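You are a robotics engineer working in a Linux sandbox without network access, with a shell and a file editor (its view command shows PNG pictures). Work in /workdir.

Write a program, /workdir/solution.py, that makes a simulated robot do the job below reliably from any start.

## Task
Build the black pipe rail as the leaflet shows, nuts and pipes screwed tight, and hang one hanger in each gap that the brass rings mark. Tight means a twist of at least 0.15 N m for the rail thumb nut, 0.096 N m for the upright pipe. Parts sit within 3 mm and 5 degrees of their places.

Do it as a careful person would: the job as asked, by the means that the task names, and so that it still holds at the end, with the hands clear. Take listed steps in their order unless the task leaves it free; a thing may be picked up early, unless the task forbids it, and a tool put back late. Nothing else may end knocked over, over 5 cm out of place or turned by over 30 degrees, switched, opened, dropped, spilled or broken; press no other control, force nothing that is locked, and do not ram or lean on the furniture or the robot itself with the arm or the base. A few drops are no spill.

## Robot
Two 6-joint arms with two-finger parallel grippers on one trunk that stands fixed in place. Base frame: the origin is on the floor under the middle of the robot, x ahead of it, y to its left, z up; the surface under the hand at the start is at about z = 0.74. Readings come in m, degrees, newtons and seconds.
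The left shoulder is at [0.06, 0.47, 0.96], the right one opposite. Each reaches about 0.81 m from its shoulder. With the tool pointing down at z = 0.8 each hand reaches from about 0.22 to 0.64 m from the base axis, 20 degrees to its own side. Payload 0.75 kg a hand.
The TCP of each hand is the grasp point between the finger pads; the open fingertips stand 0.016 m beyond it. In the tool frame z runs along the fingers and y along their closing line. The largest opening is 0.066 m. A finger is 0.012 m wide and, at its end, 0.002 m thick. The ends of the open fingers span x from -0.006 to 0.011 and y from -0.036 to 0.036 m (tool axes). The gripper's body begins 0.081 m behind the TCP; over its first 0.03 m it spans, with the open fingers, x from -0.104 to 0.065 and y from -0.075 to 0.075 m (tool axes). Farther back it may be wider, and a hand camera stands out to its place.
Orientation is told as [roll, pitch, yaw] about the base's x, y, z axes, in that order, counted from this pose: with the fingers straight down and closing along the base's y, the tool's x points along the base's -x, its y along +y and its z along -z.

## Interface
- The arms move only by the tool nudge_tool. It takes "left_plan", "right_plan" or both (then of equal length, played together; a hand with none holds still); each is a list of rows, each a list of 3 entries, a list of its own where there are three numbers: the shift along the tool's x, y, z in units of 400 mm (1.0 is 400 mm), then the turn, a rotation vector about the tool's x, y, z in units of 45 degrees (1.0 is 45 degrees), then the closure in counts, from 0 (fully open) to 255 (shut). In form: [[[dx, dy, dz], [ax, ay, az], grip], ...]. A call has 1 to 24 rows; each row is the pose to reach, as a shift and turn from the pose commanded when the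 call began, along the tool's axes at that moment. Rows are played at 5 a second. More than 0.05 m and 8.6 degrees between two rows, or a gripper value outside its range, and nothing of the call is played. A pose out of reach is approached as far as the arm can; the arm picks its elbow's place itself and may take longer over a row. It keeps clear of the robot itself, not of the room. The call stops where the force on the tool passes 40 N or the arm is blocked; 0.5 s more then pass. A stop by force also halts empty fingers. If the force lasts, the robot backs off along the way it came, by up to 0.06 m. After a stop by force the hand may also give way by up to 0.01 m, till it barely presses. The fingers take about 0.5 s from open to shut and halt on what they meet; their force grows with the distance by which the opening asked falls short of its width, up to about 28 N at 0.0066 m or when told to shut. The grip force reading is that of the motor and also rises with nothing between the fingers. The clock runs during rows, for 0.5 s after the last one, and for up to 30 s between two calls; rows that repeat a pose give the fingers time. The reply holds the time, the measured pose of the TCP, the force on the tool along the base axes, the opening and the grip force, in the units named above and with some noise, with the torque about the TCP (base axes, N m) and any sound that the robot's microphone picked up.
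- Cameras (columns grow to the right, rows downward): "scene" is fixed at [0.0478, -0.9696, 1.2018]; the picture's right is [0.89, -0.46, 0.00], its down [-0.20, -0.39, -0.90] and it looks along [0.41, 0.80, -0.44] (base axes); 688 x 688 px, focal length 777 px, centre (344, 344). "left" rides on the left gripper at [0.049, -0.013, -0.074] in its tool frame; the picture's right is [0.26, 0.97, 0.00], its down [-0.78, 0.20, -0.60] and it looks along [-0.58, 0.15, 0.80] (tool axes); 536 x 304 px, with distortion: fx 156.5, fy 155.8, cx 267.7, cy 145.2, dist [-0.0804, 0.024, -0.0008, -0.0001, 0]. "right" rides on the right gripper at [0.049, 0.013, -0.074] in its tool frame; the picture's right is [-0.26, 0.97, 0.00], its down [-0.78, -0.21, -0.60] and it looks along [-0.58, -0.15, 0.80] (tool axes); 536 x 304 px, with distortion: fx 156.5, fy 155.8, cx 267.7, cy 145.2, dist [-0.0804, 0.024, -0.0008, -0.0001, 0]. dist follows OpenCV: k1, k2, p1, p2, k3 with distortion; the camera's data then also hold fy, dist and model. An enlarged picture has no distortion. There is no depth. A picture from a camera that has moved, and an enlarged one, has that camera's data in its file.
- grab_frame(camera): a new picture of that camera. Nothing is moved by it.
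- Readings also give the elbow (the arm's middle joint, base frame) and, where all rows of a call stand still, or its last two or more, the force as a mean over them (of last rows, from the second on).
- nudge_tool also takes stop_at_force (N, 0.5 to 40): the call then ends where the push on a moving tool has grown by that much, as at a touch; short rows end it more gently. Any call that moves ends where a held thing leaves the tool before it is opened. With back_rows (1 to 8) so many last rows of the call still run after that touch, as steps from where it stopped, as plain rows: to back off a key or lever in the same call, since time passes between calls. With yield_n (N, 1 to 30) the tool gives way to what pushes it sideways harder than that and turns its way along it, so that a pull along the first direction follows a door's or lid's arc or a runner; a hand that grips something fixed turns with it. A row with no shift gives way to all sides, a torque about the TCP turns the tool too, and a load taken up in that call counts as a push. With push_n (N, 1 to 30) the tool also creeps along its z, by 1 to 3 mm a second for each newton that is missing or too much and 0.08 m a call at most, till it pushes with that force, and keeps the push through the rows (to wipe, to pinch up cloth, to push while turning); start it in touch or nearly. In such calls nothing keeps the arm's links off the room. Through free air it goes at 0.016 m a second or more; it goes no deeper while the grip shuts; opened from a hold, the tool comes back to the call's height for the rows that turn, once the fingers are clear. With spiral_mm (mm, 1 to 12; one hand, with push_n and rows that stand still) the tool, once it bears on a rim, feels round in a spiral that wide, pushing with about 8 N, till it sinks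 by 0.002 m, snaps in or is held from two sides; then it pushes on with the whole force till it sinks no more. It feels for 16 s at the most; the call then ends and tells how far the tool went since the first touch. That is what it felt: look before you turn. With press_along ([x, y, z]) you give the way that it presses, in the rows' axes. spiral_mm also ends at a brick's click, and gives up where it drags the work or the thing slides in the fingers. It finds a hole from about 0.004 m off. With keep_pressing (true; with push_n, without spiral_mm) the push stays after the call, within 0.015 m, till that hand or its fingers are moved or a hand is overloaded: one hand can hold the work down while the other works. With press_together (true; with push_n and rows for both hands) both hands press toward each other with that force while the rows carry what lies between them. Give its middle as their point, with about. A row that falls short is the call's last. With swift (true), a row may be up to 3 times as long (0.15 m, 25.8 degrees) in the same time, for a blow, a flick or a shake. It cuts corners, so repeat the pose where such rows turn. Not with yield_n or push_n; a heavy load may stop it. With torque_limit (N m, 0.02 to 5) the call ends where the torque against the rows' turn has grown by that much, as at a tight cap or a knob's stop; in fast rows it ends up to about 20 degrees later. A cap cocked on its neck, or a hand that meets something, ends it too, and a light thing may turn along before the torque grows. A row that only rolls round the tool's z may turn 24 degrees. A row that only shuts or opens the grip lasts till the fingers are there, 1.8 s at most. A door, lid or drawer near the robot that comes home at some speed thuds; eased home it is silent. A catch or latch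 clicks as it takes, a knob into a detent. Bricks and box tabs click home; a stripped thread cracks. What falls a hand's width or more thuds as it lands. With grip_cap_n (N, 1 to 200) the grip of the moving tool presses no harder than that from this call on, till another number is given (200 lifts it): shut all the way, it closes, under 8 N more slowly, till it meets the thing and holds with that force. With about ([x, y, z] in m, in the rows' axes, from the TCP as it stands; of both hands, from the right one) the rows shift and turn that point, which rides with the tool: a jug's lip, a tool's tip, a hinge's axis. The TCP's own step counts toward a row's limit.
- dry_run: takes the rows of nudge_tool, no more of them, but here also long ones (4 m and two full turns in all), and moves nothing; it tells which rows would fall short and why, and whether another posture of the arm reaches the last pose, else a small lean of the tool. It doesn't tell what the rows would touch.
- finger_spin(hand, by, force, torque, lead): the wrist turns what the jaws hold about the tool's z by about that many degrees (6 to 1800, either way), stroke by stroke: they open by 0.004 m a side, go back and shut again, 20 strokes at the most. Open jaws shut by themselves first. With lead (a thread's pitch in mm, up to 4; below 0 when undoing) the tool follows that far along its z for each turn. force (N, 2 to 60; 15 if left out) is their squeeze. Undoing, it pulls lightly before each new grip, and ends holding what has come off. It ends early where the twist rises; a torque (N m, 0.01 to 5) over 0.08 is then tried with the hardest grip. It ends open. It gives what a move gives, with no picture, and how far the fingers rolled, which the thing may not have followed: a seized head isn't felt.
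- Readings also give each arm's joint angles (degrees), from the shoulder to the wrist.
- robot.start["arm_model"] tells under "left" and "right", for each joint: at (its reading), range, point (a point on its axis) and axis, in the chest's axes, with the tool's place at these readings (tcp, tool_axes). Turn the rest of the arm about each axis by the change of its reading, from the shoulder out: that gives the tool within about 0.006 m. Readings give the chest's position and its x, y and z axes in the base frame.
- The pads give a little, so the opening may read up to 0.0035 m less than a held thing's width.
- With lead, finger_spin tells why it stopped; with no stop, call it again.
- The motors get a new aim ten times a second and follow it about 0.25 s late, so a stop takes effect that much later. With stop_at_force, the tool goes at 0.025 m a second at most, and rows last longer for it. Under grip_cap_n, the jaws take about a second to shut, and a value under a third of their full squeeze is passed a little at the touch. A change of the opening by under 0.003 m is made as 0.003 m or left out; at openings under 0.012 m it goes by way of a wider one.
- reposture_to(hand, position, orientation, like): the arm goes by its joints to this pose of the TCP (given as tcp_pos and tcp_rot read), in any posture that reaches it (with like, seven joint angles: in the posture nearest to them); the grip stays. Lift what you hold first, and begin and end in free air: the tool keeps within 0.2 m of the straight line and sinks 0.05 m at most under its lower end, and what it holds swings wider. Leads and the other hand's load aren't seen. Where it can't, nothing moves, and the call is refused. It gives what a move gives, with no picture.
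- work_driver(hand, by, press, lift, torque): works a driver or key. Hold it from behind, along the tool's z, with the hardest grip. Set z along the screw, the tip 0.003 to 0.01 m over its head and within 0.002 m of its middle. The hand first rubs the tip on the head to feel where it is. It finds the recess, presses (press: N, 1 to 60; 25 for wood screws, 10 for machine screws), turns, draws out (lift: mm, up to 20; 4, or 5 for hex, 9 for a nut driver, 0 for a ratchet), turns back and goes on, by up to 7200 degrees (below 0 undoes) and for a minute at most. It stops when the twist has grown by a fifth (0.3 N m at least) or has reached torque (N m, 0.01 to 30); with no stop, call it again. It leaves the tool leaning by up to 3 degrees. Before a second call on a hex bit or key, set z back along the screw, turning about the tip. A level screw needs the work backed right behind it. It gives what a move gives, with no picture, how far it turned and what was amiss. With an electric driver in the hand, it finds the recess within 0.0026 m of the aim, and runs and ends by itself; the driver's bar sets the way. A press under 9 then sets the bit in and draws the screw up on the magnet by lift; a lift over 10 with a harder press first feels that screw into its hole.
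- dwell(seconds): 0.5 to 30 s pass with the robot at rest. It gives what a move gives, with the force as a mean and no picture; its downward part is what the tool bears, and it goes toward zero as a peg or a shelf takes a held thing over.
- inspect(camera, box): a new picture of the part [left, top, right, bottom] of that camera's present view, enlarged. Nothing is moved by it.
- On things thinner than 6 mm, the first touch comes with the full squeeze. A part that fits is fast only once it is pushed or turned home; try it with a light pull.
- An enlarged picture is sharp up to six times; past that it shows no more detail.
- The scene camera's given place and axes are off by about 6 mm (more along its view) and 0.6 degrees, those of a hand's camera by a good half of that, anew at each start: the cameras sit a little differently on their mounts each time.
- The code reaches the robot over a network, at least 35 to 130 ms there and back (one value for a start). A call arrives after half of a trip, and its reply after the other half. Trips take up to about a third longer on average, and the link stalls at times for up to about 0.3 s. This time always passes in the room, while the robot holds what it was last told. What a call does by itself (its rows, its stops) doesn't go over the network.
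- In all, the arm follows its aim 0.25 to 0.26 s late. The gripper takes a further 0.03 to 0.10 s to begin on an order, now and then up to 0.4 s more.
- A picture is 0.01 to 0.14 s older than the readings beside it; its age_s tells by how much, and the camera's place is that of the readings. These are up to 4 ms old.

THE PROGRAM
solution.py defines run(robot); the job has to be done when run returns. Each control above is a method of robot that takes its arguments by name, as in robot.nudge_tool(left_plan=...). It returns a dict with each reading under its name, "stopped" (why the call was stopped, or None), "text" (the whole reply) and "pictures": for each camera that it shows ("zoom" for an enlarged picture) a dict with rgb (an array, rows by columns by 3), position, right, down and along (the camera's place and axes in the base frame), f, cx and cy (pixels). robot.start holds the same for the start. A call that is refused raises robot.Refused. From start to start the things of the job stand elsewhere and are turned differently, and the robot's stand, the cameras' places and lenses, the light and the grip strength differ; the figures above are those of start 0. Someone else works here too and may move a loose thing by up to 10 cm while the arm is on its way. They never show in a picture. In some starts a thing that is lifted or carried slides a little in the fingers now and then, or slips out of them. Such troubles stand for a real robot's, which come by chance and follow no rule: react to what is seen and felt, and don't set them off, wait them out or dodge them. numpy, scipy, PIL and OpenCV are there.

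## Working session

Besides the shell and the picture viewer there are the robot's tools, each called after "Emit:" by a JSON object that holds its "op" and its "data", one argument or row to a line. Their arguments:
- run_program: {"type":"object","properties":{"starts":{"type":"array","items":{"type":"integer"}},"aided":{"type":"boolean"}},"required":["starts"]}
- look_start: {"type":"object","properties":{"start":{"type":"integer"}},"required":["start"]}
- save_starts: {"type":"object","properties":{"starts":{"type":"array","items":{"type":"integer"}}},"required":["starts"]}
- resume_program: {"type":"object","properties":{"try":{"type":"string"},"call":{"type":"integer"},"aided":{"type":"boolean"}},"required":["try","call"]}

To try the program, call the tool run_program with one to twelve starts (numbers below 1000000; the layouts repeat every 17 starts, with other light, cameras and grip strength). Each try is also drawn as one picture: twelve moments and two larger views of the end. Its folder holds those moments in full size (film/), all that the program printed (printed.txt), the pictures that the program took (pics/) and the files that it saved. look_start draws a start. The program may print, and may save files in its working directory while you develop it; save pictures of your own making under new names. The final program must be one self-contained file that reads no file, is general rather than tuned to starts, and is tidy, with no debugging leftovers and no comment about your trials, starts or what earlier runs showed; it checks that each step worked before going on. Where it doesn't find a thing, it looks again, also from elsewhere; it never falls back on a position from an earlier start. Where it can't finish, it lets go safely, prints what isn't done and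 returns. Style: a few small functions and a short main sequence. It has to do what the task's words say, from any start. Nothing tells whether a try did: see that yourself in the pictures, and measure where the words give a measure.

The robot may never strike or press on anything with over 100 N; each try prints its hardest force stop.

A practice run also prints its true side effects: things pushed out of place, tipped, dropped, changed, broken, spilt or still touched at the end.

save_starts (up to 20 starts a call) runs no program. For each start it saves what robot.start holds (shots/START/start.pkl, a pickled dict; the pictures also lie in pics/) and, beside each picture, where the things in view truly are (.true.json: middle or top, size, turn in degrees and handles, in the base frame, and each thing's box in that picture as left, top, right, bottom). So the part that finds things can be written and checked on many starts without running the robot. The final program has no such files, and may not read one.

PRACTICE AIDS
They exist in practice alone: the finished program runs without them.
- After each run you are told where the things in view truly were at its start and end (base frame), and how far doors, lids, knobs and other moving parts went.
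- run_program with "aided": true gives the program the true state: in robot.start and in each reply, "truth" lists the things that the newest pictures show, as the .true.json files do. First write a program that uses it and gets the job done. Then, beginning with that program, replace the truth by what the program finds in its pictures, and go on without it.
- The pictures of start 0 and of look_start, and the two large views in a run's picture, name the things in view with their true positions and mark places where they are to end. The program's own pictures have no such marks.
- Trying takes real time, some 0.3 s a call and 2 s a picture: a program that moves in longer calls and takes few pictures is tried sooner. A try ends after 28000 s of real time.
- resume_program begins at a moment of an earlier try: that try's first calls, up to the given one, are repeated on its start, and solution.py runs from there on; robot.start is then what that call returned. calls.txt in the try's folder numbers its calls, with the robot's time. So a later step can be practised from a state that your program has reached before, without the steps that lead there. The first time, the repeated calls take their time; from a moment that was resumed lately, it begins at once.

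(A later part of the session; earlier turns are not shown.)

```bash
cd /workdir/dev; cat task.py
```

```text
from drag import *

# ---------------------------------------------------------------- taking and placing with the right hand; heights are in mm

SAFE = 0.97
PLATFORM = np.array([(0.19, y, z) for y in np.arange(-0.7, 0.7, 0.01) for z in (0.78, 0.83)])
SMALL = "nut", "collar"

# How a part is held: the fingertips' height on it and their offset, its width, the opening, and the hand's turns.
# How it goes in: its turns, its holes, the heights over its place of the rim and of letting go, and the twist that it needs.
Handling = namedtuple("Handling", "tips aside width opening grips turns holes rim lowest torque")
HANDLING = {"flange": Handling(7, -2.5, 27.5, 36, (0, 180), (0, 180), [(0, STUD, 0), (0, -STUD, 0)], 21, -1, 0),
            "nut": Handling(8, -1, 23, 36, ROUND, ROUND, [(0, 0, 0)], 16, 8, 0.15),
            "pipe": Handling(120, -2.5, 16.5, 54, ROUND, ROUND, [(0, 0, 0)], 11, 4, 0.096),
            "collar": Handling(8, -2.5, 24.5, 38, ROUND, ROUND, [(0, 0, 0)], 139, 45, 0),
            "brace": Handling(-6, 10, 43.5, 60, (0, 180), (0, 180), [(POST, 0, 0), (-POST, 0, 0)], 119, -1, 0)}
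def R(a,b): return (to_vector(inv(a)@b)*np.repeat([1e3,1/DEG],3)).round(1)  #D


class Job:
    """The two arms and what is known of the work: the base's pose, what is built on it, and what lies about."""

    def __init__(self, robot):
        self.right, self.left = Arm(robot, "right"), Arm(robot, "left")
        self.base, self.built = pose(0.42, -0.15, TABLE + BOARD, yaw=90), BASE
        self.needed = 2 * ["flange", "nut", "nut", "pipe", "collar"] + ["brace"]
        self.things, self.clutter, self.edge = [], None, None
        self.anchor, self.across, self.next_hanger, self.retrying = None, None, None, False

    def obstacles(self):
        loose = [apply(T, SHAPES[name].points()) for name, T in self.things]
        return np.concatenate(loose + [apply(self.base, self.built.points()), PLATFORM])

    def known(self):
        return join([self.built.at(self.base)] + [SHAPES[name].at(T) for name, T in self.things])

    def loose(self, name):
        return [T for thing, T in self.things if thing == name]

    def missing(self):
        return Counter(self.needed) - Counter(name for name, _ in self.things)

    def add(self, pictures, look, guess):
        """Adds the part that the pictures show at the spot to the things, unless it is a piece of something known."""
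        share, name, T = identify(pictures, look, guess)
        for k,p in enumerate(pictures): SEEN(self.right,p,SHAPES[name],T,share,k+1-len(pictures))  #D
        if share > look.least and not inside(self.known(), name, T):
            self.things = [thing for thing in self.things if not inside(SHAPES[name].at(T), *thing)] + [(name, T)]


def survey(job, turn):
    """Looks at all that the right hand can reach and adds the standing parts to the things. Gives the pictures."""
    arm, pictures = job.right, []
    for x, y, yaw in SURVEY:
        arm.travel(arm.drawn_in(hand_pose(x, y, 1.02, yaw + turn, -15)), 1.02)
        pictures.append(arm.look())
        for look in STANDING if job.needed else []:
            for guess in unknown_spots(pictures[-1], look, job.base, job.known):
                job.add([close_up(arm, look, guess)], look, guess)
    return pictures


def search_fallen(job, pictures):
    """Looks from two sides at each spot of the pictures that may be a missing part."""
    arm = job.right
    for look in FALLEN:
        tried = [(0, 0)]
        for guess in (guess for picture in pictures for guess in unknown_spots(picture, look, job.base, job.known)):
            if not any(name in job.missing() for name, _, _ in look.parts):
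                break
            if norm(tried - guess[:2, 3], axis=1).min() > 0.01:
                tried.append(guess[:2, 3])
                views = []
                for aside in -0.06, 0.06:
                    arm.travel(arm.drawn_in(hand_pose(max(guess[0, 3], 0.27), guess[1, 3] + aside, 0.98, 0, -15)), 0.98)
                    views.append(close_up(arm, look, guess))
                job.add(views, look, guess)


def look_round(job):
    """Finds the loose parts, from other sides too if some are missing."""
    job.things, pictures = [], []
    for turn in 0, 40, -40:
        pictures += survey(job, turn)
        search_fallen(job, pictures[-len(SURVEY):])
        print('survey',' '.join('%s(%d,%d%s)'%(n[0],*T[:2,3]*1e3,' %.1f'%T[2,2] if T[2,2]<.98 else '') for n,T in sorted(job.things,key=lambda t:t[0])))  #D
        if not job.missing():
            break
    job.clutter, job.edge = clutter(pictures, job.base)


def pinch(tips, yaw, aside, tilt=0):
    """The tool's pose in a part's frame with the fingertips at this height, tilted about the pads."""
    return hand_pose(0, 0, (tips + 7) * MM, yaw, tilt) @ pose(aside * MM, 0, -9 * MM)


def best_of(arm, tools, opening, points):
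    """The index of the tool's pose that is within reach, clear of the points and the robot, and tilts and turns the wrist least."""
    hand = fingers(opening * MM) + PALM + CAMERA

    def merit(tool):
        if any(arm.angles_for(above(tool, mm)) is None for mm in (-3, 0, 40)):
            return -np.inf
        return min(hand.distance(apply(inv(tool), points)), 0.012) - 0.2 * tool[2, 2] - 2e-5 * abs(arm.reaching(tool)[5])
    for k in np.argsort([-merit(tool) for tool in tools]):
        if arm.clears_body(tools[k]):
            return k
    raise Trouble("the hand does not get there")


def lower(arm, goal, push=9):
    """Steps straight down to the goal, or until something holds the hand up. Gives how many mm it fell short."""
    free, leading, owed = arm.force[2], np.array([0, 1, 1, 0, 1, 0]), 0
    left = (arm.tool[2, 3] - goal[2, 3]) / MM
    l0=left  #D
    while left > 0.5 and owed < push and arm.force[2] - free < push:
        aim = max(left - 3.5, -0.5)
        arm.step(above(goal, aim), leading)
        left, leading = (arm.tool[2, 3] - goal[2, 3]) / MM, 1
        owed = 0.9 * owed + left - aim
    print('  lower %.1f left %.1f owed %.1f dF %.1f'%(l0,left,owed,arm.force[2]-free),arm.miss(goal).round(1))  #D
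    return left


def holding(arm):
    """Whether the hand still holds its load."""
    if arm.load and abs(arm.gap / MM - arm.load.width) > 3:
        arm.load = None
    return bool(arm.load)


def seize(arm, name, T, hand, width):
    """Shuts the fingers on the part at T, which they centre, and lifts it. The hand is the tool's intended pose on the part."""
    off = to_vector(inv(T @ hand) @ arm.tool) * (1, 0, 1, 0, 1, 0)
    gap = arm.grip(0)
    arm.load = Load(name, inv(hand @ from_vector(off)), gap if 0.75 * width < gap < width else width, arm.tool)
    arm.move(above(arm.tool, 40), 10 * MM)
    if not holding(arm):
        raise Trouble(f"the {name} is not in the hand")


def let_go(arm, opening, rise):
    arm.load = None
    arm.grip(opening, leading=0)
    arm.move(arm.drawn_in(above(arm.tool, rise)), 15 * MM)


def upright(T):
    return T[2, 2] > 0.7


def grip_point(name, T):
    """A level pose at the point of the part where the pads go. Its x runs toward the top of a part that has fallen."""
    if not upright(T):
        return pose(*middle_of(name, T), yaw=np.arctan2(T[1, 2], T[0, 2]) / DEG)
    lowest = (TRAY_RIM if name in SMALL else TRAY) - T[2, 3]
    return pose(*apply(T, (0, 0, max(HANDLING[name].tips * MM, lowest) + 7 * MM)), yaw=yaw_of(T))


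def grips(name, T, turning):
    """The tool's poses about the grip point. For turning a fallen part, the hand leans toward its top."""
    how = HANDLING[name]
    yaws = how.grips if upright(T) else range(0, 360, 90 if name in SMALL else 180)
    ways = [(yaw, tilt) for yaw in yaws for tilt in (0, 12, -12, 22, -22, 35, -35)]
    if turning:
        ways = [(0, -35), (180, 35)] + [(0, 35), (180, -35)] * (name != "nut")
    return [pinch(-7, yaw, how.aside, tilt) for yaw, tilt in ways]


def take(job, name, seen, turning=False):
    """Picks up the part that was seen at this pose."""
    arm, how, shape, hands = job.right, HANDLING[name], SHAPES[name], grips(name, seen, turning)
    job.things = [thing for thing in job.things if thing[1] is not seen]
    point = grip_point(name, seen)
    hand = hands[best_of(arm, [point @ hand for hand in hands], how.opening, job.obstacles())]
    over = (apply(seen, shape.points())[:, 2].max() - point[2, 3]) / MM + 9
    arm.grip(how.opening)
    arm.travel(above(point @ hand, over + 25), SAFE)
    turns = (0,) if upright(seen) and how.grips is ROUND else (-4, 0, 4)
    T, share = sight(arm, shape, seen, turns=turns, spread=(5, 5, 3, 2, 2, 4), pivot=point)
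    print('take',name,(T[:3,3]*1e3).round(1),R(seen,T),'%.2f'%share,'tilt %.0f'%(np.arccos(-.99999*hand[2,2])/DEG))  #D
    if share < (0.45 if upright(seen) else 0.35):
        raise Trouble(f"the {name} is no longer where it was")
    point = grip_point(name, T)
    arm.arrive(above(point @ hand, over), (1, 2, 1))
    if lower(arm, point @ hand) > 3:
        arm.grip(how.width + 4, leading=0)
        if lower(arm, point @ hand, 6) > (9 if name in SMALL else 6):
            raise Trouble(f"the fingers do not get round the {name}")
    if upright(T):
        T = point @ pose(z=-norm((point - T)[:3, 3]))
    elif name != "nut" and T[:3, 2] @ arm.tool[:3, 2] > 0:
        T = T @ pose(z=shape.points()[:, 2].max(), roll=180)
    seize(arm, name, T, inv(T) @ point @ hand, how.width)


def in_hand(arm):
    """Learns how the load truly sits in the hand; it may have slid, swung or turned between the pads."""
    if not holding(arm):
        raise Trouble("the part has left the hand")
    shape = SHAPES[arm.load.name]
    points = apply(arm.load.held, shape.points())
    points = points[points[:, 0] < 0.04]
    far = norm(points, axis=1)
    details = [points] if far.max() < 0.08 else [points[far < 0.05], points[far > far.max() - 0.04]]
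    pictures = [arm.look(apply(arm.tool, some), 8 * MM) for some in details]
    for swing in 1, 3:
        turns = swing * np.linspace(-12, 12, 2 * swing * int(far.max() / 0.006) + 1)
        T, share = fit(pictures, shape, arm.tool @ arm.load.held, 6, turns, (2, 2, 1, 0.5, 1, 2), arm.tool @ pose(z=12 * MM, roll=90))
        if share > 0.45:
            break
    if arm.load.name == "flange":
        turned_to, more = fit(pictures, shape, T, 0, range(-24, 25, 2), (1, 1, 1, 1, 1, 2))
        print('   flange',R(T,turned_to)[5],'%.2f %.2f'%(share,more))  #D
        T = turned_to if more > share + 0.04 else T
    for k,p in enumerate(pictures): SEEN(arm,p,shape,T,share,k+1-len(pictures))  #D
    d=R(arm.tool @ arm.load.held,T); (abs(d).max()>.8 or share<.6) and print('  inhand',d,'%.2f'%share,arm.gap)  #D
    if share > 0.35:
        arm.load = arm.load._replace(held=inv(arm.tool) @ T)


def tool_for(arm, T):
    """The tool's pose that has the load at T."""
    return T @ inv(arm.load.held)


def carry(job, goal):
    """Takes the load to the tool's goal, no higher than it takes for it and the hand to clear what stands near the way."""
    arm, points, heights = job.right, job.obstacles(), []
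    off = cdist(points[:, :2], np.linspace(arm.tool[:2, 3], goal[:2, 3], 30)).min(1)
    for body in apply(arm.load.held, SHAPES[arm.load.name].points()), [(-0.104, 0, -0.081), (0.075, 0, -0.062)]:
        swept = np.concatenate([body @ T[:3, :3].T for T in (arm.tool, goal)])
        near = off < norm(swept[:, :2], axis=1).max() + 0.04
        heights.append(points[near, 2].max(initial=0.785) - swept[:, 2].min() + 0.02)
    arm.travel(goal, max(heights))


def turned_to_suit(job, place, turns):
    """The place on the base, turned in the way that suits the loaded hand best."""
    arm, how = job.right, HANDLING[job.right.load.name]
    places = [place @ pose(yaw=yaw) for yaw in turns]
    tools = [tool_for(arm, above(job.base @ T, how.lowest * (place[2, 3] > 0.01))) for T in places]
    return places[best_of(arm, tools, how.opening, job.obstacles())]


def set_down(job):
    """Sets the load on a free spot of the base: as near to upright as the hand can lean there, else lying across it."""
    arm, (name, held, _, home), points = job.right, job.right.load, job.obstacles()
    up, lean = held[:3, 2] if abs(held[2, 2]) > 0.5 else home[2, :3], 42 if name in SMALL else 65
    tools = [hand_pose(0, 0, 0, yaw, np.clip(np.arctan2(-up[0], -up[2]) / DEG, -lean, lean)) for yaw in ROUND]
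    tools = [tool for tool in tools if abs((tool @ held)[:3, 2] @ job.base[:3, 0]) < 0.25]
    spots = apply(job.base, [(x, y, 0) for x in (0, -0.05, 0.05) for y in (-0.03, 0.03)])
    spot = spots[cdist(spots[:, :2], points[:, :2]).min(1).round(3).argmax()]
    bodies = [apply(tool @ held, SHAPES[name].points()) for tool in tools]
    tools = [pose(*spot - (*body[:, :2].mean(0), body[:, 2].min())) @ tool for body, tool in zip(bodies, tools)]
    goal = tools[best_of(arm, tools, HANDLING[name].opening, points)]
    carry(job, above(goal, 25))
    arm.arrive(above(goal, 6), (3, 2, 2))
    lower(arm, above(goal, -2), 6)
    job.things.append((name, arm.tool @ held))
    let_go(arm, HANDLING[name].opening, 45)


def fetch(job, name):
    """Takes a loose part from above. One that has fallen or stands awkwardly is brought onto the base and stood up there first."""
    for k in range(6):
        if not job.loose(name):
            break
        T = max(job.loose(name), key=lambda T: 2 * upright(T) + aboard(job.base, T) + T[1, 3])
        take(job, name, T, k > 0 and not upright(T) and aboard(job.base, T, 0.04))
        if job.right.load.held[2, 2] < -0.97:
            return
        in_hand(job.right)
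        set_down(job)
        look_round(job)
    raise Trouble(f"no standing {name} is to be seen")


# ---------------------------------------------------------------- sliding the base to where the arms reach it

def slide(job, handles, holds, opening, misplaced):
    """Pulls the base by the handles until it is placed well enough; small parts in its way ride on it."""
    arm, obstacles, reach = job.right, job.clutter.copy(), 0.58
    for name, T in job.things:
        if name in SMALL and T[2, 3] < job.base[2, 3] - 0.01:
            obstacles[norm(cells_in(T), axis=-1) < 0.02] *= 0.1
    for _ in range(16):
        obstacles[beyond_box(cells_in(job.base), 0.34, 0.14) < 0] = 0
        plan = plan_slide(obstacles, job.base, handles, arm.pivots[0, :2], reach, misplaced)
        print('base',job.base[:2,3].round(3),round(yaw_of(job.base)),'off %.3f'%misplaced(np.array([[*job.base[:2,3],yaw_of(job.base)]]))[0],'plan',''.join(str(norm(handles-m[:2],axis=1).argmin()) for m in plan))  #D
        if not len(plan):
            return
        path = first_pull(job.base, plan)
        for name, T in list(job.things):
            if name in SMALL and upright(T) and not aboard(job.base, T) and any(aboard(base, T, 0.025) for base in path):
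                take(job, name, T)
                set_down(job)
        if not pull(arm, holds(arm, path, plan[0, :2]), opening):
            reach = max(reach - 0.015, 0.535)
        before, job.base = job.base, find_base(arm, job.built, path[-1])
        job.things = [(name, job.base @ inv(before) @ T if aboard(before, T) else T) for name, T in job.things]
    raise Trouble("the base does not come to its place")


def slide_to_right_hand(job):
    slide(job, STUDS, stud_holds, 26, lambda places: overreach(places, job.right, [(POST, 0), (-POST, 0)], 0.545, (-3, 22), job.edge))
    job.base = job.anchor = job.base @ pose(yaw=180 * (job.base[0, 0] < 0))


def slide_to_left_hand(job):
    wrists = [(0.081, 0.174), (-0.081, 0.174)]
    look_round(job)
    slide(job, BRACE_ENDS, brace_holds, 60, lambda places: overreach(places, job.left, wrists, 0.565, (8, 25), job.edge))


# ---------------------------------------------------------------- building with the right hand

VIEWS = [(-0.04, 0.04), (-0.04, -0.06)], [(0, 0)]
BRACE_VIEWS = (-0.06, 0.14), (-0.06, -0.11)


def picture_of_end(job, screen):
    """A picture of the end of the work that the right camera faces; the screen, in the tool's frame, hides some of it."""
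    arm, points = job.right, job.built.points()
    end = np.sign(apply(inv(job.base) @ arm.tool, (-0.05, 0, 0))[0])
    return arm.look(apply(job.base, points[end * points[:, 0] > 0.08]), 15 * MM, screen)


def refit_base(job, pictures, place):
    """Learns the base's pose anew from pictures taken near the place."""
    for span, turns in (10, (-2, 0, 2)), (35, range(-9, 10, 3)):
        T, share = fit(pictures, job.built, job.base, span, turns, (5, 5, 1.5, 0.2, 0.2, 2), job.base @ place)
        for k,p in enumerate(pictures): SEEN(job.right,p,job.built,T,share,k+1-len(pictures))  #D
        d=R(job.base@place,T@place); (abs(d).max()>1 or share<.6) and print('  post',d,'%.2f'%share)  #D
        if share > 0.55:
            break
    if share < 0.45:
        raise Trouble("the base is not where it was")
    job.base = level(T)


def depth(job, place):
    """How far the higher hole of the held part is past its rim."""
    arm, how = job.right, HANDLING[job.right.load.name]
    off = inv(job.base @ place) @ arm.tool @ arm.load.held
    return how.rim - apply(off, how.holes)[:, 2].max() / MM if norm(off[:2, 3]) < 4.5 * MM else -np.inf


def enter(job, place, views):
    """Looks at the place from these sides, then brings the held part a little way past the rim; on the rim, it feels for the hole."""
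    arm, name = job.right, job.right.load.name
    rim, pictures = HANDLING[name].rim, []
    for aside in views:
        view = arm.drawn_in(tool_for(arm, above(job.base @ place, rim + 25)) @ pose(*aside))
        arm.move(view) if pictures else carry(job, view)
        pictures.append(picture_of_end(job, SHAPES[name].at(arm.load.held)))
    in_hand(arm)
    refit_base(job, pictures, place)
    arm.arrive(tool_for(arm, above(job.base @ place, rim + 1.5)))
    print('  at',R(job.base@place,arm.tool@arm.load.held))  #D
    if lower(arm, tool_for(arm, above(job.base @ place, rim - 7))) > 3.5 and name not in ("pipe", "brace"):
        arm.play([arm.angles + arm.slack] * 2, may_stop=True, push_n=8, spiral_mm=4)
        refit_base(job, [picture_of_end(job, SHAPES[name].at(arm.load.held))], place)
        print('  spiral',R(job.base@place,arm.tool@arm.load.held),arm.force)  #D


def sink(job, place, jams):
    """Levels and lowers the part that has entered. Where it jams, it is eased up, to go on along another line."""
    arm = job.right
    goal = above(job.base @ place, HANDLING[arm.load.name].lowest)
    if jams:
        goal[:2, 3] += turned(np.array([0.7 * MM * (jams > 1), 0]), 137 * jams)
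    else:
        goal[:2, 3] = (arm.tool @ arm.load.held)[:2, 3]
    if lower(arm, tool_for(arm, goal)) > 3.5:
        arm.move(above(arm.tool, 14), 5 * MM)
        arm.move(above(arm.tool, -4), 5 * MM)


def put(job, name, place):
    """Fetches a part, unless it is in the hand, and lowers it to its place. Gives the pose at which it is held there."""
    arm, how = job.right, HANDLING[name]
    if not holding(arm):
        fetch(job, name)
    place, jams = turned_to_suit(job, place, how.turns), 0
    for k in range(10):
        if depth(job, place) < 3.5:
            enter(job, place, BRACE_VIEWS if name == "brace" else VIEWS[k % 2])
        else:
            sink(job, place, jams)
            jams += 1
        in_hand(arm)
        print('  in',R(job.base@place,arm.tool@arm.load.held))  #D
        if depth(job, place) > min(how.rim - how.lowest - 3.5, 40 if jams > 5 else np.inf):
            return level(arm.tool @ arm.load.held)
    raise Trouble(f"the {name} does not go in")


def regrip(arm, name, T, wrist):
    """Lets go of the part near T, turns the wrist back above it, and takes it anew on the wrist's axis. Gives its pose."""
    how = HANDLING[name]
    let_go(arm, how.opening, 24)
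    arm.roll(wrist - arm.reaching(level(arm.tool @ DOWN) @ DOWN, arm.angles)[5], torque_limit=0.4)
    T, share = sight(arm, SHAPES[name], T, 7, spread=(1.5, 1.5, 2, 0.5, 0.5, 0.1))
    if share < 0.5:
        raise Trouble(f"the {name} is not where it was left")
    goal = pose(*T[:3, 3], yaw=yaw_of(arm.tool @ DOWN)) @ pinch(max(how.tips, 16), 0, 0)
    arm.arrive(goal, (0.9, 1.1, 1))
    print('  regrip %.2f'%share,arm.miss(goal).round(1),end='')  #D
    if abs(arm.grip(0) - how.width) > 3:
        raise Trouble(f"the fingers missed the {name}")
    return level(T)


def wring(arm, steps):
    """Turns on in small steps while the fingers slip, but not till they walk off. Gives the second highest twist."""
    arm.step(above(arm.tool, -1), leading=0)
    start, gap, twists = arm.tool[:2, 3], arm.gap, []
    while len(twists) < 2 or len(twists) < steps and norm(arm.tool[:2, 3] - start) < 2 * MM and arm.gap > gap - 1 * MM:
        arm.roll(6)
        twists.append(arm.twist)
    print(twists,end='')  #D
    return sorted(twists)[-2]


def screw(job, name, T, place):
    """Turns the part at T in, stroke by stroke, until it takes well over its twist. Nuts are drawn toward where the base should stay."""
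    arm, running, peaks, wrist = job.right, [], [], -165
    T[2, 3] = min(T[2, 3], (job.base @ place)[2, 3] + THREAD)
    for _ in range(24):
        T = regrip(arm, name, T, wrist)
        print((inv(job.base@place)@T)[:3,3].round(4)*1e3,end=' ')  #D
        if not peaks:
            drift = (T - job.anchor @ place)[:2, 3] * (name == "nut" and len(running) > 0)
            arm.step(pose(*-unit(drift) * min(norm(drift), 4 * MM), -2 * MM) @ arm.tool, leading=0)
        if peaks or arm.roll(120 - arm.angles[5], 14, torque_limit=0.06):
            peak = wring(arm, 4 if peaks else 6) - np.mean(running + [0.13])
            peaks = peaks + [peak] if peak > 0.05 else []
        else:
            running.append(arm.twist)
            print('free',arm.twist,end='')  #D
        print()  #D
        T[:2, 3] = arm.tool[:2, 3]
        if len(peaks) > 3 or len(peaks) > 1 and max(peaks) > 1.3 * HANDLING[name].torque:
            return
        crosswise = arm.angles[5] + yaw_of(inv(job.base) @ arm.tool @ DOWN) - 105
        wrist = (crosswise + 165) % 180 - 165 if peaks else -165
    raise Trouble(f"the {name} does not get tight")


def part_at(job, name, place):
    """Looks from above for a part on its place. Gives its pose, or None."""
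    arm = job.right
    refit_base(job, [picture_of_end(job, SHAPES[name].at(inv(arm.tool) @ job.base @ place))], place)
    T, share = sight(arm, SHAPES[name], job.base @ place, 4, load=job.built.at(inv(arm.tool) @ job.base), spread=(1, 1, 3, 3, 3, 2))
    print(name,R(job.base@place,T),'%.2f'%share,'drift',R(job.anchor,job.base)[[0,1,5]])  #D
    return T if share > 0.45 else None


def seated(job, place, T):
    off = to_vector(inv(job.base @ place) @ T)
    return norm(off[:2]) < 3 * MM and abs(off[2]) < 4 * MM and norm(off[3:5]) < 5 * DEG


def fit_part(job, name, place):
    """Puts a part on its place on the base, screws it tight if it has a thread, and checks it."""
    arm, how, T = job.right, HANDLING[name], None
    clear = max(how.rim - how.lowest - how.tips + 15, 45)
    elsewhere = [T for T in job.loose(name) if norm((T - job.base @ place)[:2, 3]) > 0.015]
    if not holding(arm) and len(elsewhere) < job.needed.count(name):
        views = [above(job.base @ place @ pinch(how.tips, yaw, 0), how.lowest + clear) for yaw in how.grips]
        arm.travel(views[best_of(arm, views, OPEN, job.obstacles())], SAFE)
        T = part_at(job, name, place)
    if T is not None:
        job.things = [thing for thing in job.things if norm(thing[1][:2, 3] - T[:2, 3]) > 0.015]
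        if not how.torque and not seated(job, place, T):
            take(job, name, T)
    if T is None or arm.load:
        T = put(job, name, place)
    if how.torque:
        screw(job, name, T, place)
    let_go(arm, how.width + 5 if name == "flange" else how.opening, clear)
    T = part_at(job, name, place)
    if T is None or not seated(job, place, T):
        raise Trouble(f"the {name} does not sit on its place")
    job.built += SHAPES[name].at(place)
    job.needed.remove(name)
```

```bash
cd /workdir/dev; cat arm.py main.py go.py
```

```text
from parts import *

# ---------------------------------------------------------------- an arm

OPEN = 66
JOINTS = [0, 1, 3, 4, 5, 6]
PLAY = np.array([0.27, 0.72, 0.5, 0.14, 0.17, 0.36])   # degrees that a joint's aim leads it by, for its friction
SAG = np.array([0, 0.115, 0.1, 0, 0, 0])               # degrees a joint gives for each N m of the arm's weight
ERROR_SPREAD = np.r_[[3, 1, 1, 4, 3, 4], [4 * MM] * 3, [0.35 * DEG] * 3]
Load = namedtuple("Load", "name held width home")


class Trouble(Exception):
    """A step did not work."""


def camera_pose(shot):
    T = pose(*shot["position"])
    T[:3, :3] = Rotation.from_matrix(np.array([shot["right"], shot["down"], shot["along"]]).T).as_matrix()
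    return T


class Arm:
    """An arm with its camera. Poses are true ones: the joints' and the camera mount's errors are taken out."""

    def __init__(self, robot, side):
        self.robot, self.side = robot, side
        model, chest = robot.start["arm_model"][side], np.array(robot.start["chest position"])
        self.axes = unit(np.array(model["axis"])[JOINTS])
        self.pivots = np.array(model["point"])[JOINTS] + chest
        self.limits = np.array(model["range"])[JOINTS]
        self.rest = np.array(model["at"])[JOINTS]
        self.rest_tool = pose(*(model["tcp"] + chest))
        self.rest_tool[:3, :3] = Rotation.from_matrix(np.array(model["tool_axes"]).T).as_matrix()
        self.lens = robot.start["pictures"][side]
        self.mount = inv(self.rest_tool) @ camera_pose(self.lens)
        self.mount[:3, 3] = 0.0486, np.copysign(0.0129, self.mount[1, 3]), -0.074
        self.lens_offset = self.lens["position"] - (self.rest_tool @ self.mount)[:3, 3]
        self.errors = np.zeros(12)
        self.angles, self.slack, self.closure, self.still, self.load = self.rest.copy(), np.zeros(6), 0, True, None
        self.note(robot.start)

    # kinematics

    def chain(self, angles):
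        """The tool's pose, and the joints' axes and pivots."""
        T, axes, pivots = np.eye(4), [], []
        for axis, pivot, turn in zip(self.axes, self.pivots, (angles - self.rest) * DEG):
            axes.append(T[:3, :3] @ axis)
            pivots.append(apply(T, pivot))
            joint = from_vector(np.r_[0, 0, 0, axis * turn])
            joint[:3, 3] = pivot - joint[:3, :3] @ pivot
            T = T @ joint
        return T @ self.rest_tool, np.array(axes), np.array(pivots)

    def solve(self, goal, angles):
        """The joint angles near the given ones that bring the tool to the goal, or None."""
        for _ in range(40):
            T, axes, pivots = self.chain(angles)
            miss = np.r_[goal[:3, 3] - T[:3, 3], to_vector(goal @ inv(T))[3:]]
            if abs(miss).max() < 1e-6:
                return angles
            step = np.linalg.lstsq(np.c_[np.cross(axes, T[:3, 3] - pivots), axes].T, miss, rcond=None)[0] / DEG
            angles = (angles + step * min(1, 25 / abs(step).max()) + 180) % 360 - 180
            angles[2] = max(angles[2], 5)
        return None

    def angles_for(self, goal, near=None):
        """The readings at which the tool truly is at the goal, or None."""
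        if near is None:
            near = np.array([self.heading(apply(goal, (0, 0, -0.2))) * self.axes[0, 2], 30, 80, 0, 60, 0])
            near[5] = yaw_of(inv(self.chain(near)[0]) @ goal) * np.sign(self.axes[5] @ self.rest_tool[:3, 2])
        angles = self.solve(goal, near + self.errors[:6])
        if angles is not None and angles[4] < 0:
            angles = self.solve(goal, angles * (1, 1, 1, 1, -1, 1) + (0, 0, 0, 180, 0, 180) + 0.01)
        if angles is not None and (abs(angles - self.errors[:6] - self.limits.mean(1)) < np.ptp(self.limits, axis=1) / 2 - 2).all():
            return angles - self.errors[:6]
        return None

    def reaching(self, goal, near=None):
        angles = self.angles_for(goal, near)
        if angles is None:
            raise Trouble(f"the {self.side} hand does not reach {goal[:3, 3].round(3)}")
        return angles

    def sag(self, angles):
        T, axes, pivots = self.chain(angles)
        weights = [((pivots[1] + pivots[2]) / 2, 7.8), ((pivots[2] + pivots[4]) / 2, 8.8), (apply(T, [0, 0, -0.12]), 7.8)]
        moments = [sum(np.cross(p - pivots[j], [0, 0, -w]) @ axes[j] for p, w in weights[j - 1:]) for j in (1, 2)]
        return SAG * np.r_[0, moments, 0, 0, 0]

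    @property
    def tool(self):
        return self.chain(self.angles + self.errors[:6])[0]

    def camera(self, angles, errors):
        return self.chain(angles + errors[:6])[0] @ from_vector(errors[6:]) @ self.mount

    # readings

    def note(self, reply):
        self.reply, self.gap = reply, reply[self.side + "_finger_gap"]
        self.force, self.twist = np.array(reply[self.side + "_force"]), reply[self.side + "_moment"][2]
        read = pose(*reply[self.side + "_tcp_pos"], *reply[self.side + "_tcp_rot"]) @ DOWN
        self.note_pose(read, np.array(reply[self.side + "_joint angles"])[JOINTS])

    def note_pose(self, read, rough):
        fine = self.solve(read, rough)
        angles = rough if fine is None or abs(fine - rough).max() > 1 else fine
        self.slack = self.slack - (angles - self.angles)
        self.angles = angles

    def settle(self):
        if not self.still:
            self.note(self.robot.dwell(seconds=0.5))
            self.still = True

    def look(self, points=None, margin=10 * MM, load=Shape()):
        """A picture of these points and a margin round them, or of the whole view; load is what the hand holds."""
        self.settle()
        box = [0, 0, *self.lens["rgb"].shape[1::-1]]
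        if points is not None:
            local = apply(inv(self.camera(self.angles, self.errors)), np.reshape(points, (-1, 3)))
            local[:, 2] = np.maximum(local[:, 2], 0.4 * norm(local, axis=1))
            uv = cv2.projectPoints(local, np.zeros(3), np.zeros(3), np.diag([1.0, 1, 1]), np.array(self.lens["dist"]))[0]
            uv = uv[:, 0] * self.lens["f"] + [self.lens["cx"], self.lens["cy"]]
            half = np.maximum(np.ptp(uv, axis=0) / 2 + margin * self.lens["f"] / local[:, 2].min(), 26)
            half = np.minimum(half, np.array(box[2:]) / 2)
            middle = np.clip((uv.min(0) + uv.max(0)) / 2, half, box[2:] - half)
            box = [int(v) for v in np.r_[middle - half, middle + half]]
        shot = self.robot.inspect(camera=self.side, box=box)["pictures"]["zoom"]
        self.note_pose(pose(*-self.lens_offset) @ camera_pose(shot) @ inv(self.mount), self.angles)
        screen = (fingers(self.gap) + load).at(inv(from_vector(self.errors[6:]) @ self.mount))
        picture = Picture(shot, self.camera(self.angles, self.errors), screen)
        picture.angles = self.angles
        return picture

    # motion

    def rows(self, aims):
        """The rows that give the joints these aims, less their sag."""
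        poses = [self.chain(aim - self.sag(aim))[0] for aim in [self.angles + self.slack] + aims]
        steps = [to_vector(inv(poses[0]) @ T) for T in poses[1:]]
        return [[list(step[:3] / 0.4), list(step[3:] / DEG / 45), self.closure] for step in steps]

    def clears_body(self, goal):
        """Whether the robot lets the tool come down to the goal."""
        aims = list(np.linspace(self.angles, self.reaching(above(goal, 40)), 5)[1:]) + [self.reaching(above(goal, -3))]
        short_rows = self.robot.dry_run(**{self.side + "_plan": self.rows(aims)})["text"].split("(")[0]
        return str(len(aims)) not in short_rows

    def play(self, aims, may_stop=False, **options):
        """Takes the joints through these aims, to the first one in as many rows as it needs. Tells whether it was stopped."""
        shift, turn, _ = self.rows(aims[:1])[0]
        n = int(max(norm(shift) / 0.1, norm(turn) / 0.16)) + 1
        aims = list(np.linspace(self.angles + self.slack, aims[0], n + 1)[1:-1]) + aims
        reply = self.robot.nudge_tool(**{self.side + "_plan": self.rows(aims)}, **options)
        self.slack, self.still = aims[-1] - self.angles, False
        self.note(reply)
        if "commanded pose is now the measured one" in reply["text"] or "push_n" in options:
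            self.slack = self.sag(self.angles)
        self.slack += 0.15 * np.clip(np.clip(self.slack, -PLAY, PLAY) - self.slack, -1, 1)
        if reply["stopped"] and not may_stop:
            raise Trouble(reply["stopped"].split(";")[0])
        return bool(reply["stopped"])

    def follow(self, path, **options):
        """Moves through the joint angles of the path; each joint's aim leads it by its play."""
        for first in range(0, len(path), 20):
            aims, here, slack = [], self.angles, np.clip(self.slack, -PLAY, PLAY)
            for angles in path[first:first + 20]:
                slack = np.clip(slack + 2 * PLAY * (angles - here) / 0.15, -PLAY, PLAY)
                aims.append(angles + slack)
                here = angles
            if self.play(aims, **options):
                return

    def path_to(self, goal, step=30 * MM):
        """Joint angles along the straight line to the goal."""
        start, end, path = self.tool[:3, 3], self.reaching(goal), []
        turns = [self.chain(self.angles + (end - self.angles) * k / 8)[0] for k in range(9)]
        turn = 8 * max(norm(to_vector(inv(a) @ b)[3:]) for a, b in zip(turns, turns[1:])) / DEG
        n = int(max(norm(goal[:3, 3] - start) / step, turn / min(6.5, step / MM / 2))) + 1
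        for share in np.arange(1, n + 1) / n:
            rough = self.angles + (end - self.angles) * share
            T = self.chain(rough + self.errors[:6])[0]
            T[:3, 3] = start + (goal[:3, 3] - start) * share
            angles = self.angles_for(T, rough)
            path.append(rough if angles is None else angles)
        return path

    def move(self, goal, step=30 * MM):
        self.follow(self.path_to(goal, step))

    def drawn_in(self, T):
        """The pose, moved toward the shoulder as far as is needed to reach it."""
        wrist = apply(T, [0, 0, -0.2]) - self.pivots[1]
        over = max(norm(wrist[:2]) - np.sqrt(0.595 ** 2 - wrist[2] ** 2), 0)
        return pose(*-over * unit(wrist[:2])) @ T

    def travel(self, goal, height):
        """Goes up to that height, where the wrist may have to stand upright, then across and down to the goal."""
        for T in (self.tool, goal):
            if T[2, 3] < height - 5 * MM:
                T = self.drawn_in(pose(z=height - T[2, 3]) @ T)
                self.move(T if self.angles_for(T) is not None else self.drawn_in(level(T @ DOWN) @ DOWN))
        self.move(goal)

    def heading(self, point):
        return np.arctan2(*(point[:2] - self.pivots[0, :2])[::-1]) / DEG

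    def miss(self, goal):
        """How far the tool is off the goal: across and up in mm, and turned in degrees."""
        shift = (goal[:3, 3] - self.tool[:3, 3]) / MM
        return np.array([norm(shift[:2]), abs(shift[2]), norm(to_vector(inv(self.tool) @ goal)[3:]) / DEG])

    def arrive(self, goal, within=(0.7, 1.0, 0.8)):
        """Comes to the goal from above, briskly and with every joint moving, again and again until it is that near."""
        end = self.reaching(goal)
        away = self.reaching(above(goal, 18), end) - end
        away += np.copysign(0.9, away)
        self.move(self.chain(end + away + self.errors[:6])[0])
        aim = end - np.copysign(PLAY, away)
        for k in range(12):
            self.play([aim + away] * 3 + [aim + away / 2, aim])
            if (self.miss(goal) < within).all():
                return
            if k > 2 and self.miss(goal)[:2].max() > 10:
                raise Trouble(f"the {self.side} hand is held up")
            aim = self.angles + self.slack + (end - self.angles) * max(1 / (k + 1), 0.4)

    def step(self, goal, leading=1):
        """Shifts the aim by what the tool is off a near goal. Joints that are not leading drop their lead and creep no further."""
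        self.play([self.reaching(goal, self.angles) + self.slack * leading])

    def trace(self, goals):
        """Steps through the poses, each time making up for the last miss. Tells whether it kept to them."""
        for goal in goals:
            for _ in range(4):
                self.step(goal)
                if self.miss(goal)[:2].max() < 1.8:
                    break
            print(' %.1f,%.1f'%tuple(self.miss(goal)[:2]),end='')  #D
            if self.miss(goal)[:2].max() > 5:
                return False
        return True

    def roll(self, turn, pace=21, **options):
        """Turns the last joint alone. Tells whether something stopped it."""
        n = int(abs(turn) / pace) + 1
        aims = [self.angles + self.slack + np.r_[0, 0, 0, 0, 0, turn * (k + 1) / n] for k in range(n)]
        return self.play(aims, may_stop=True, **options)

    def grip(self, mm, leading=1):
        """Opens or shuts the fingers to this gap. Gives the gap that they come to."""
        self.closure = int(np.clip(255 * (1 - mm / 64.8), 0, 255))
        self.play([self.angles + self.slack * leading] * 2, may_stop=True)
        return self.gap / MM
from left import *

# ---------------------------------------------------------------- the whole job


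def calibrate_right(job):
    job.left.move(REST["left"])
    job.base = calibrate(job.right, BASE, find_base(job.right, BASE, job.base))
    look_round(job)


def withdraw(arm):
    """Frees the hand from the work and takes it to its rest, with its load if it has one."""
    if not holding(arm):
        arm.grip(arm.gap / MM + 10, leading=0)
        arm.move(arm.drawn_in(backed(arm.tool, 45)), 15 * MM)
    arm.travel(REST[arm.side], 1.05)
    if not arm.load:
        arm.grip(OPEN)


def put_back(arm):
    arm.travel(above(arm.load.home, 30), 1.05)
    arm.arrive(above(arm.load.home, 20), (1, 2, 2))
    lower(arm, arm.load.home)
    arm.load = None


def recover(job, afresh):
    """Takes stock after a step has failed; to begin afresh, the hands put their loads back."""
    for arm in job.left, job.right:
        if holding(arm) and afresh:
            put_back(arm)
        withdraw(arm)
    if not job.right.load:
        job.base, job.next_hanger = find_base(job.right, job.built, job.base), None
        if job.needed and job.clutter is not None:
            look_round(job)


def attempt(job, step, *details):
    """Tries a step several times. Tells whether it worked."""
    for k in range(6):
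        job.retrying = k > 0
        try:
            if job.retrying:
                recover(job, k > 1)
            step(job, *details)
            return True
        except (Trouble, job.right.robot.Refused) as trouble:
            print("Trouble:", trouble)
    return False


def clear_hands(job):
    for arm in job.left, job.right:
        if holding(arm):
            put_back(arm)
        withdraw(arm)


ENDS = POST, -POST
STEPS = [("finding the base", calibrate_right),
         ("sliding the base within the right hand's reach", slide_to_right_hand),
         *[("a flange", fit_part, "flange", pose(x, 0, SEAT)) for x in ENDS],
         *[("a thumb nut", fit_part, "nut", pose(x, y, SEAT + 5 * MM)) for x in ENDS for y in (STUD, -STUD)],
         *[("a pipe", fit_part, "pipe", pose(x, 0, SEAT + 6 * MM)) for x in ENDS],
         *[("a collar", fit_part, "collar", pose(x, 0, SEAT + 17 * MM)) for x in ENDS],
         ("the brace", fit_part, "brace", pose(z=SEAT + 37 * MM)),
         ("sliding the base within the left hand's reach", slide_to_left_hand),
         ("finding the base with the left camera", calibrate_left),
         ("the top rail", fit_rail),
         *[("a hanger", hang, x) for x in GAPS],
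         ("the last check of the top rail", straighten_rail)]


def run(robot):
    job, steps = Job(robot), list(STEPS)
    while steps and attempt(job, *steps[0][1:]):
        steps.pop(0)
    try:
        clear_hands(job)
    except (Trouble, robot.Refused) as trouble:
        print("The hands are not clear:", trouble)
    print("Not done: " + ", ".join(step[0] for step in steps) if steps else "Done.")
from exp import wrap, say
from rec import keep, restore
import main
from main import *
def go(robot,run=None,k=0,last=99,tries=3):
    if run: job=restore(robot,run,'%02d'%(k-1)); job.right.note(robot.start); job.left.note(robot.start)
    else: job=Job(robot)
    for i in range(k,min(last+1,len(STEPS))):
        name,f,*args=STEPS[i]; print('>>',i,name)
        for n in range(tries):
            job.retrying=n>0
            try:
                if n: recover(job,n>1)
                f(job,*args); break
            except (Trouble,robot.Refused) as e:
                import traceback
                print('TROUBLE call',robot.n,repr(e),' < '.join(f.name for f in traceback.extract_tb(e.__traceback__)[:0:-1]))
        else: print('FAILED',i,name); return
        keep(job,'%02d'%i)
    if last>=len(STEPS)-1: clear_hands(job)
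    print('DONE')


def inject(counts):
    """dev: lets loads fall in mid-carry"""
    import task
    real=task.carry; counts=Counter(counts); import os; rng=np.random.default_rng(int(os.getcwd().split('start')[-1]))
    def carry(job,goal):
        a=job.right; name=a.load.name
        if counts[name]>0 and a.load.held[2,2]<-.9 and job.anchor is not None and norm((goal-a.tool)[:2,3])>.1:
            counts[name]-=1; move=a.move; share=rng.uniform(.2,.8)
            def broken(g,step=30*MM):
                if norm((g-a.tool)[:2,3])<.08: return move(g,step)
                path=a.path_to(g,step); a.move=move; k=int(len(path)*share); a.follow(path[:k+1]); a.closure=60; a.follow(path[k+1:k+3]); print('INJECTED',name,(a.tool[:3,3]*1e3).round()); raise Trouble('dropped')
            a.move=broken
        try: return real(job,goal)
        finally: a.__dict__.pop('move',None)
    task.carry=carry
```

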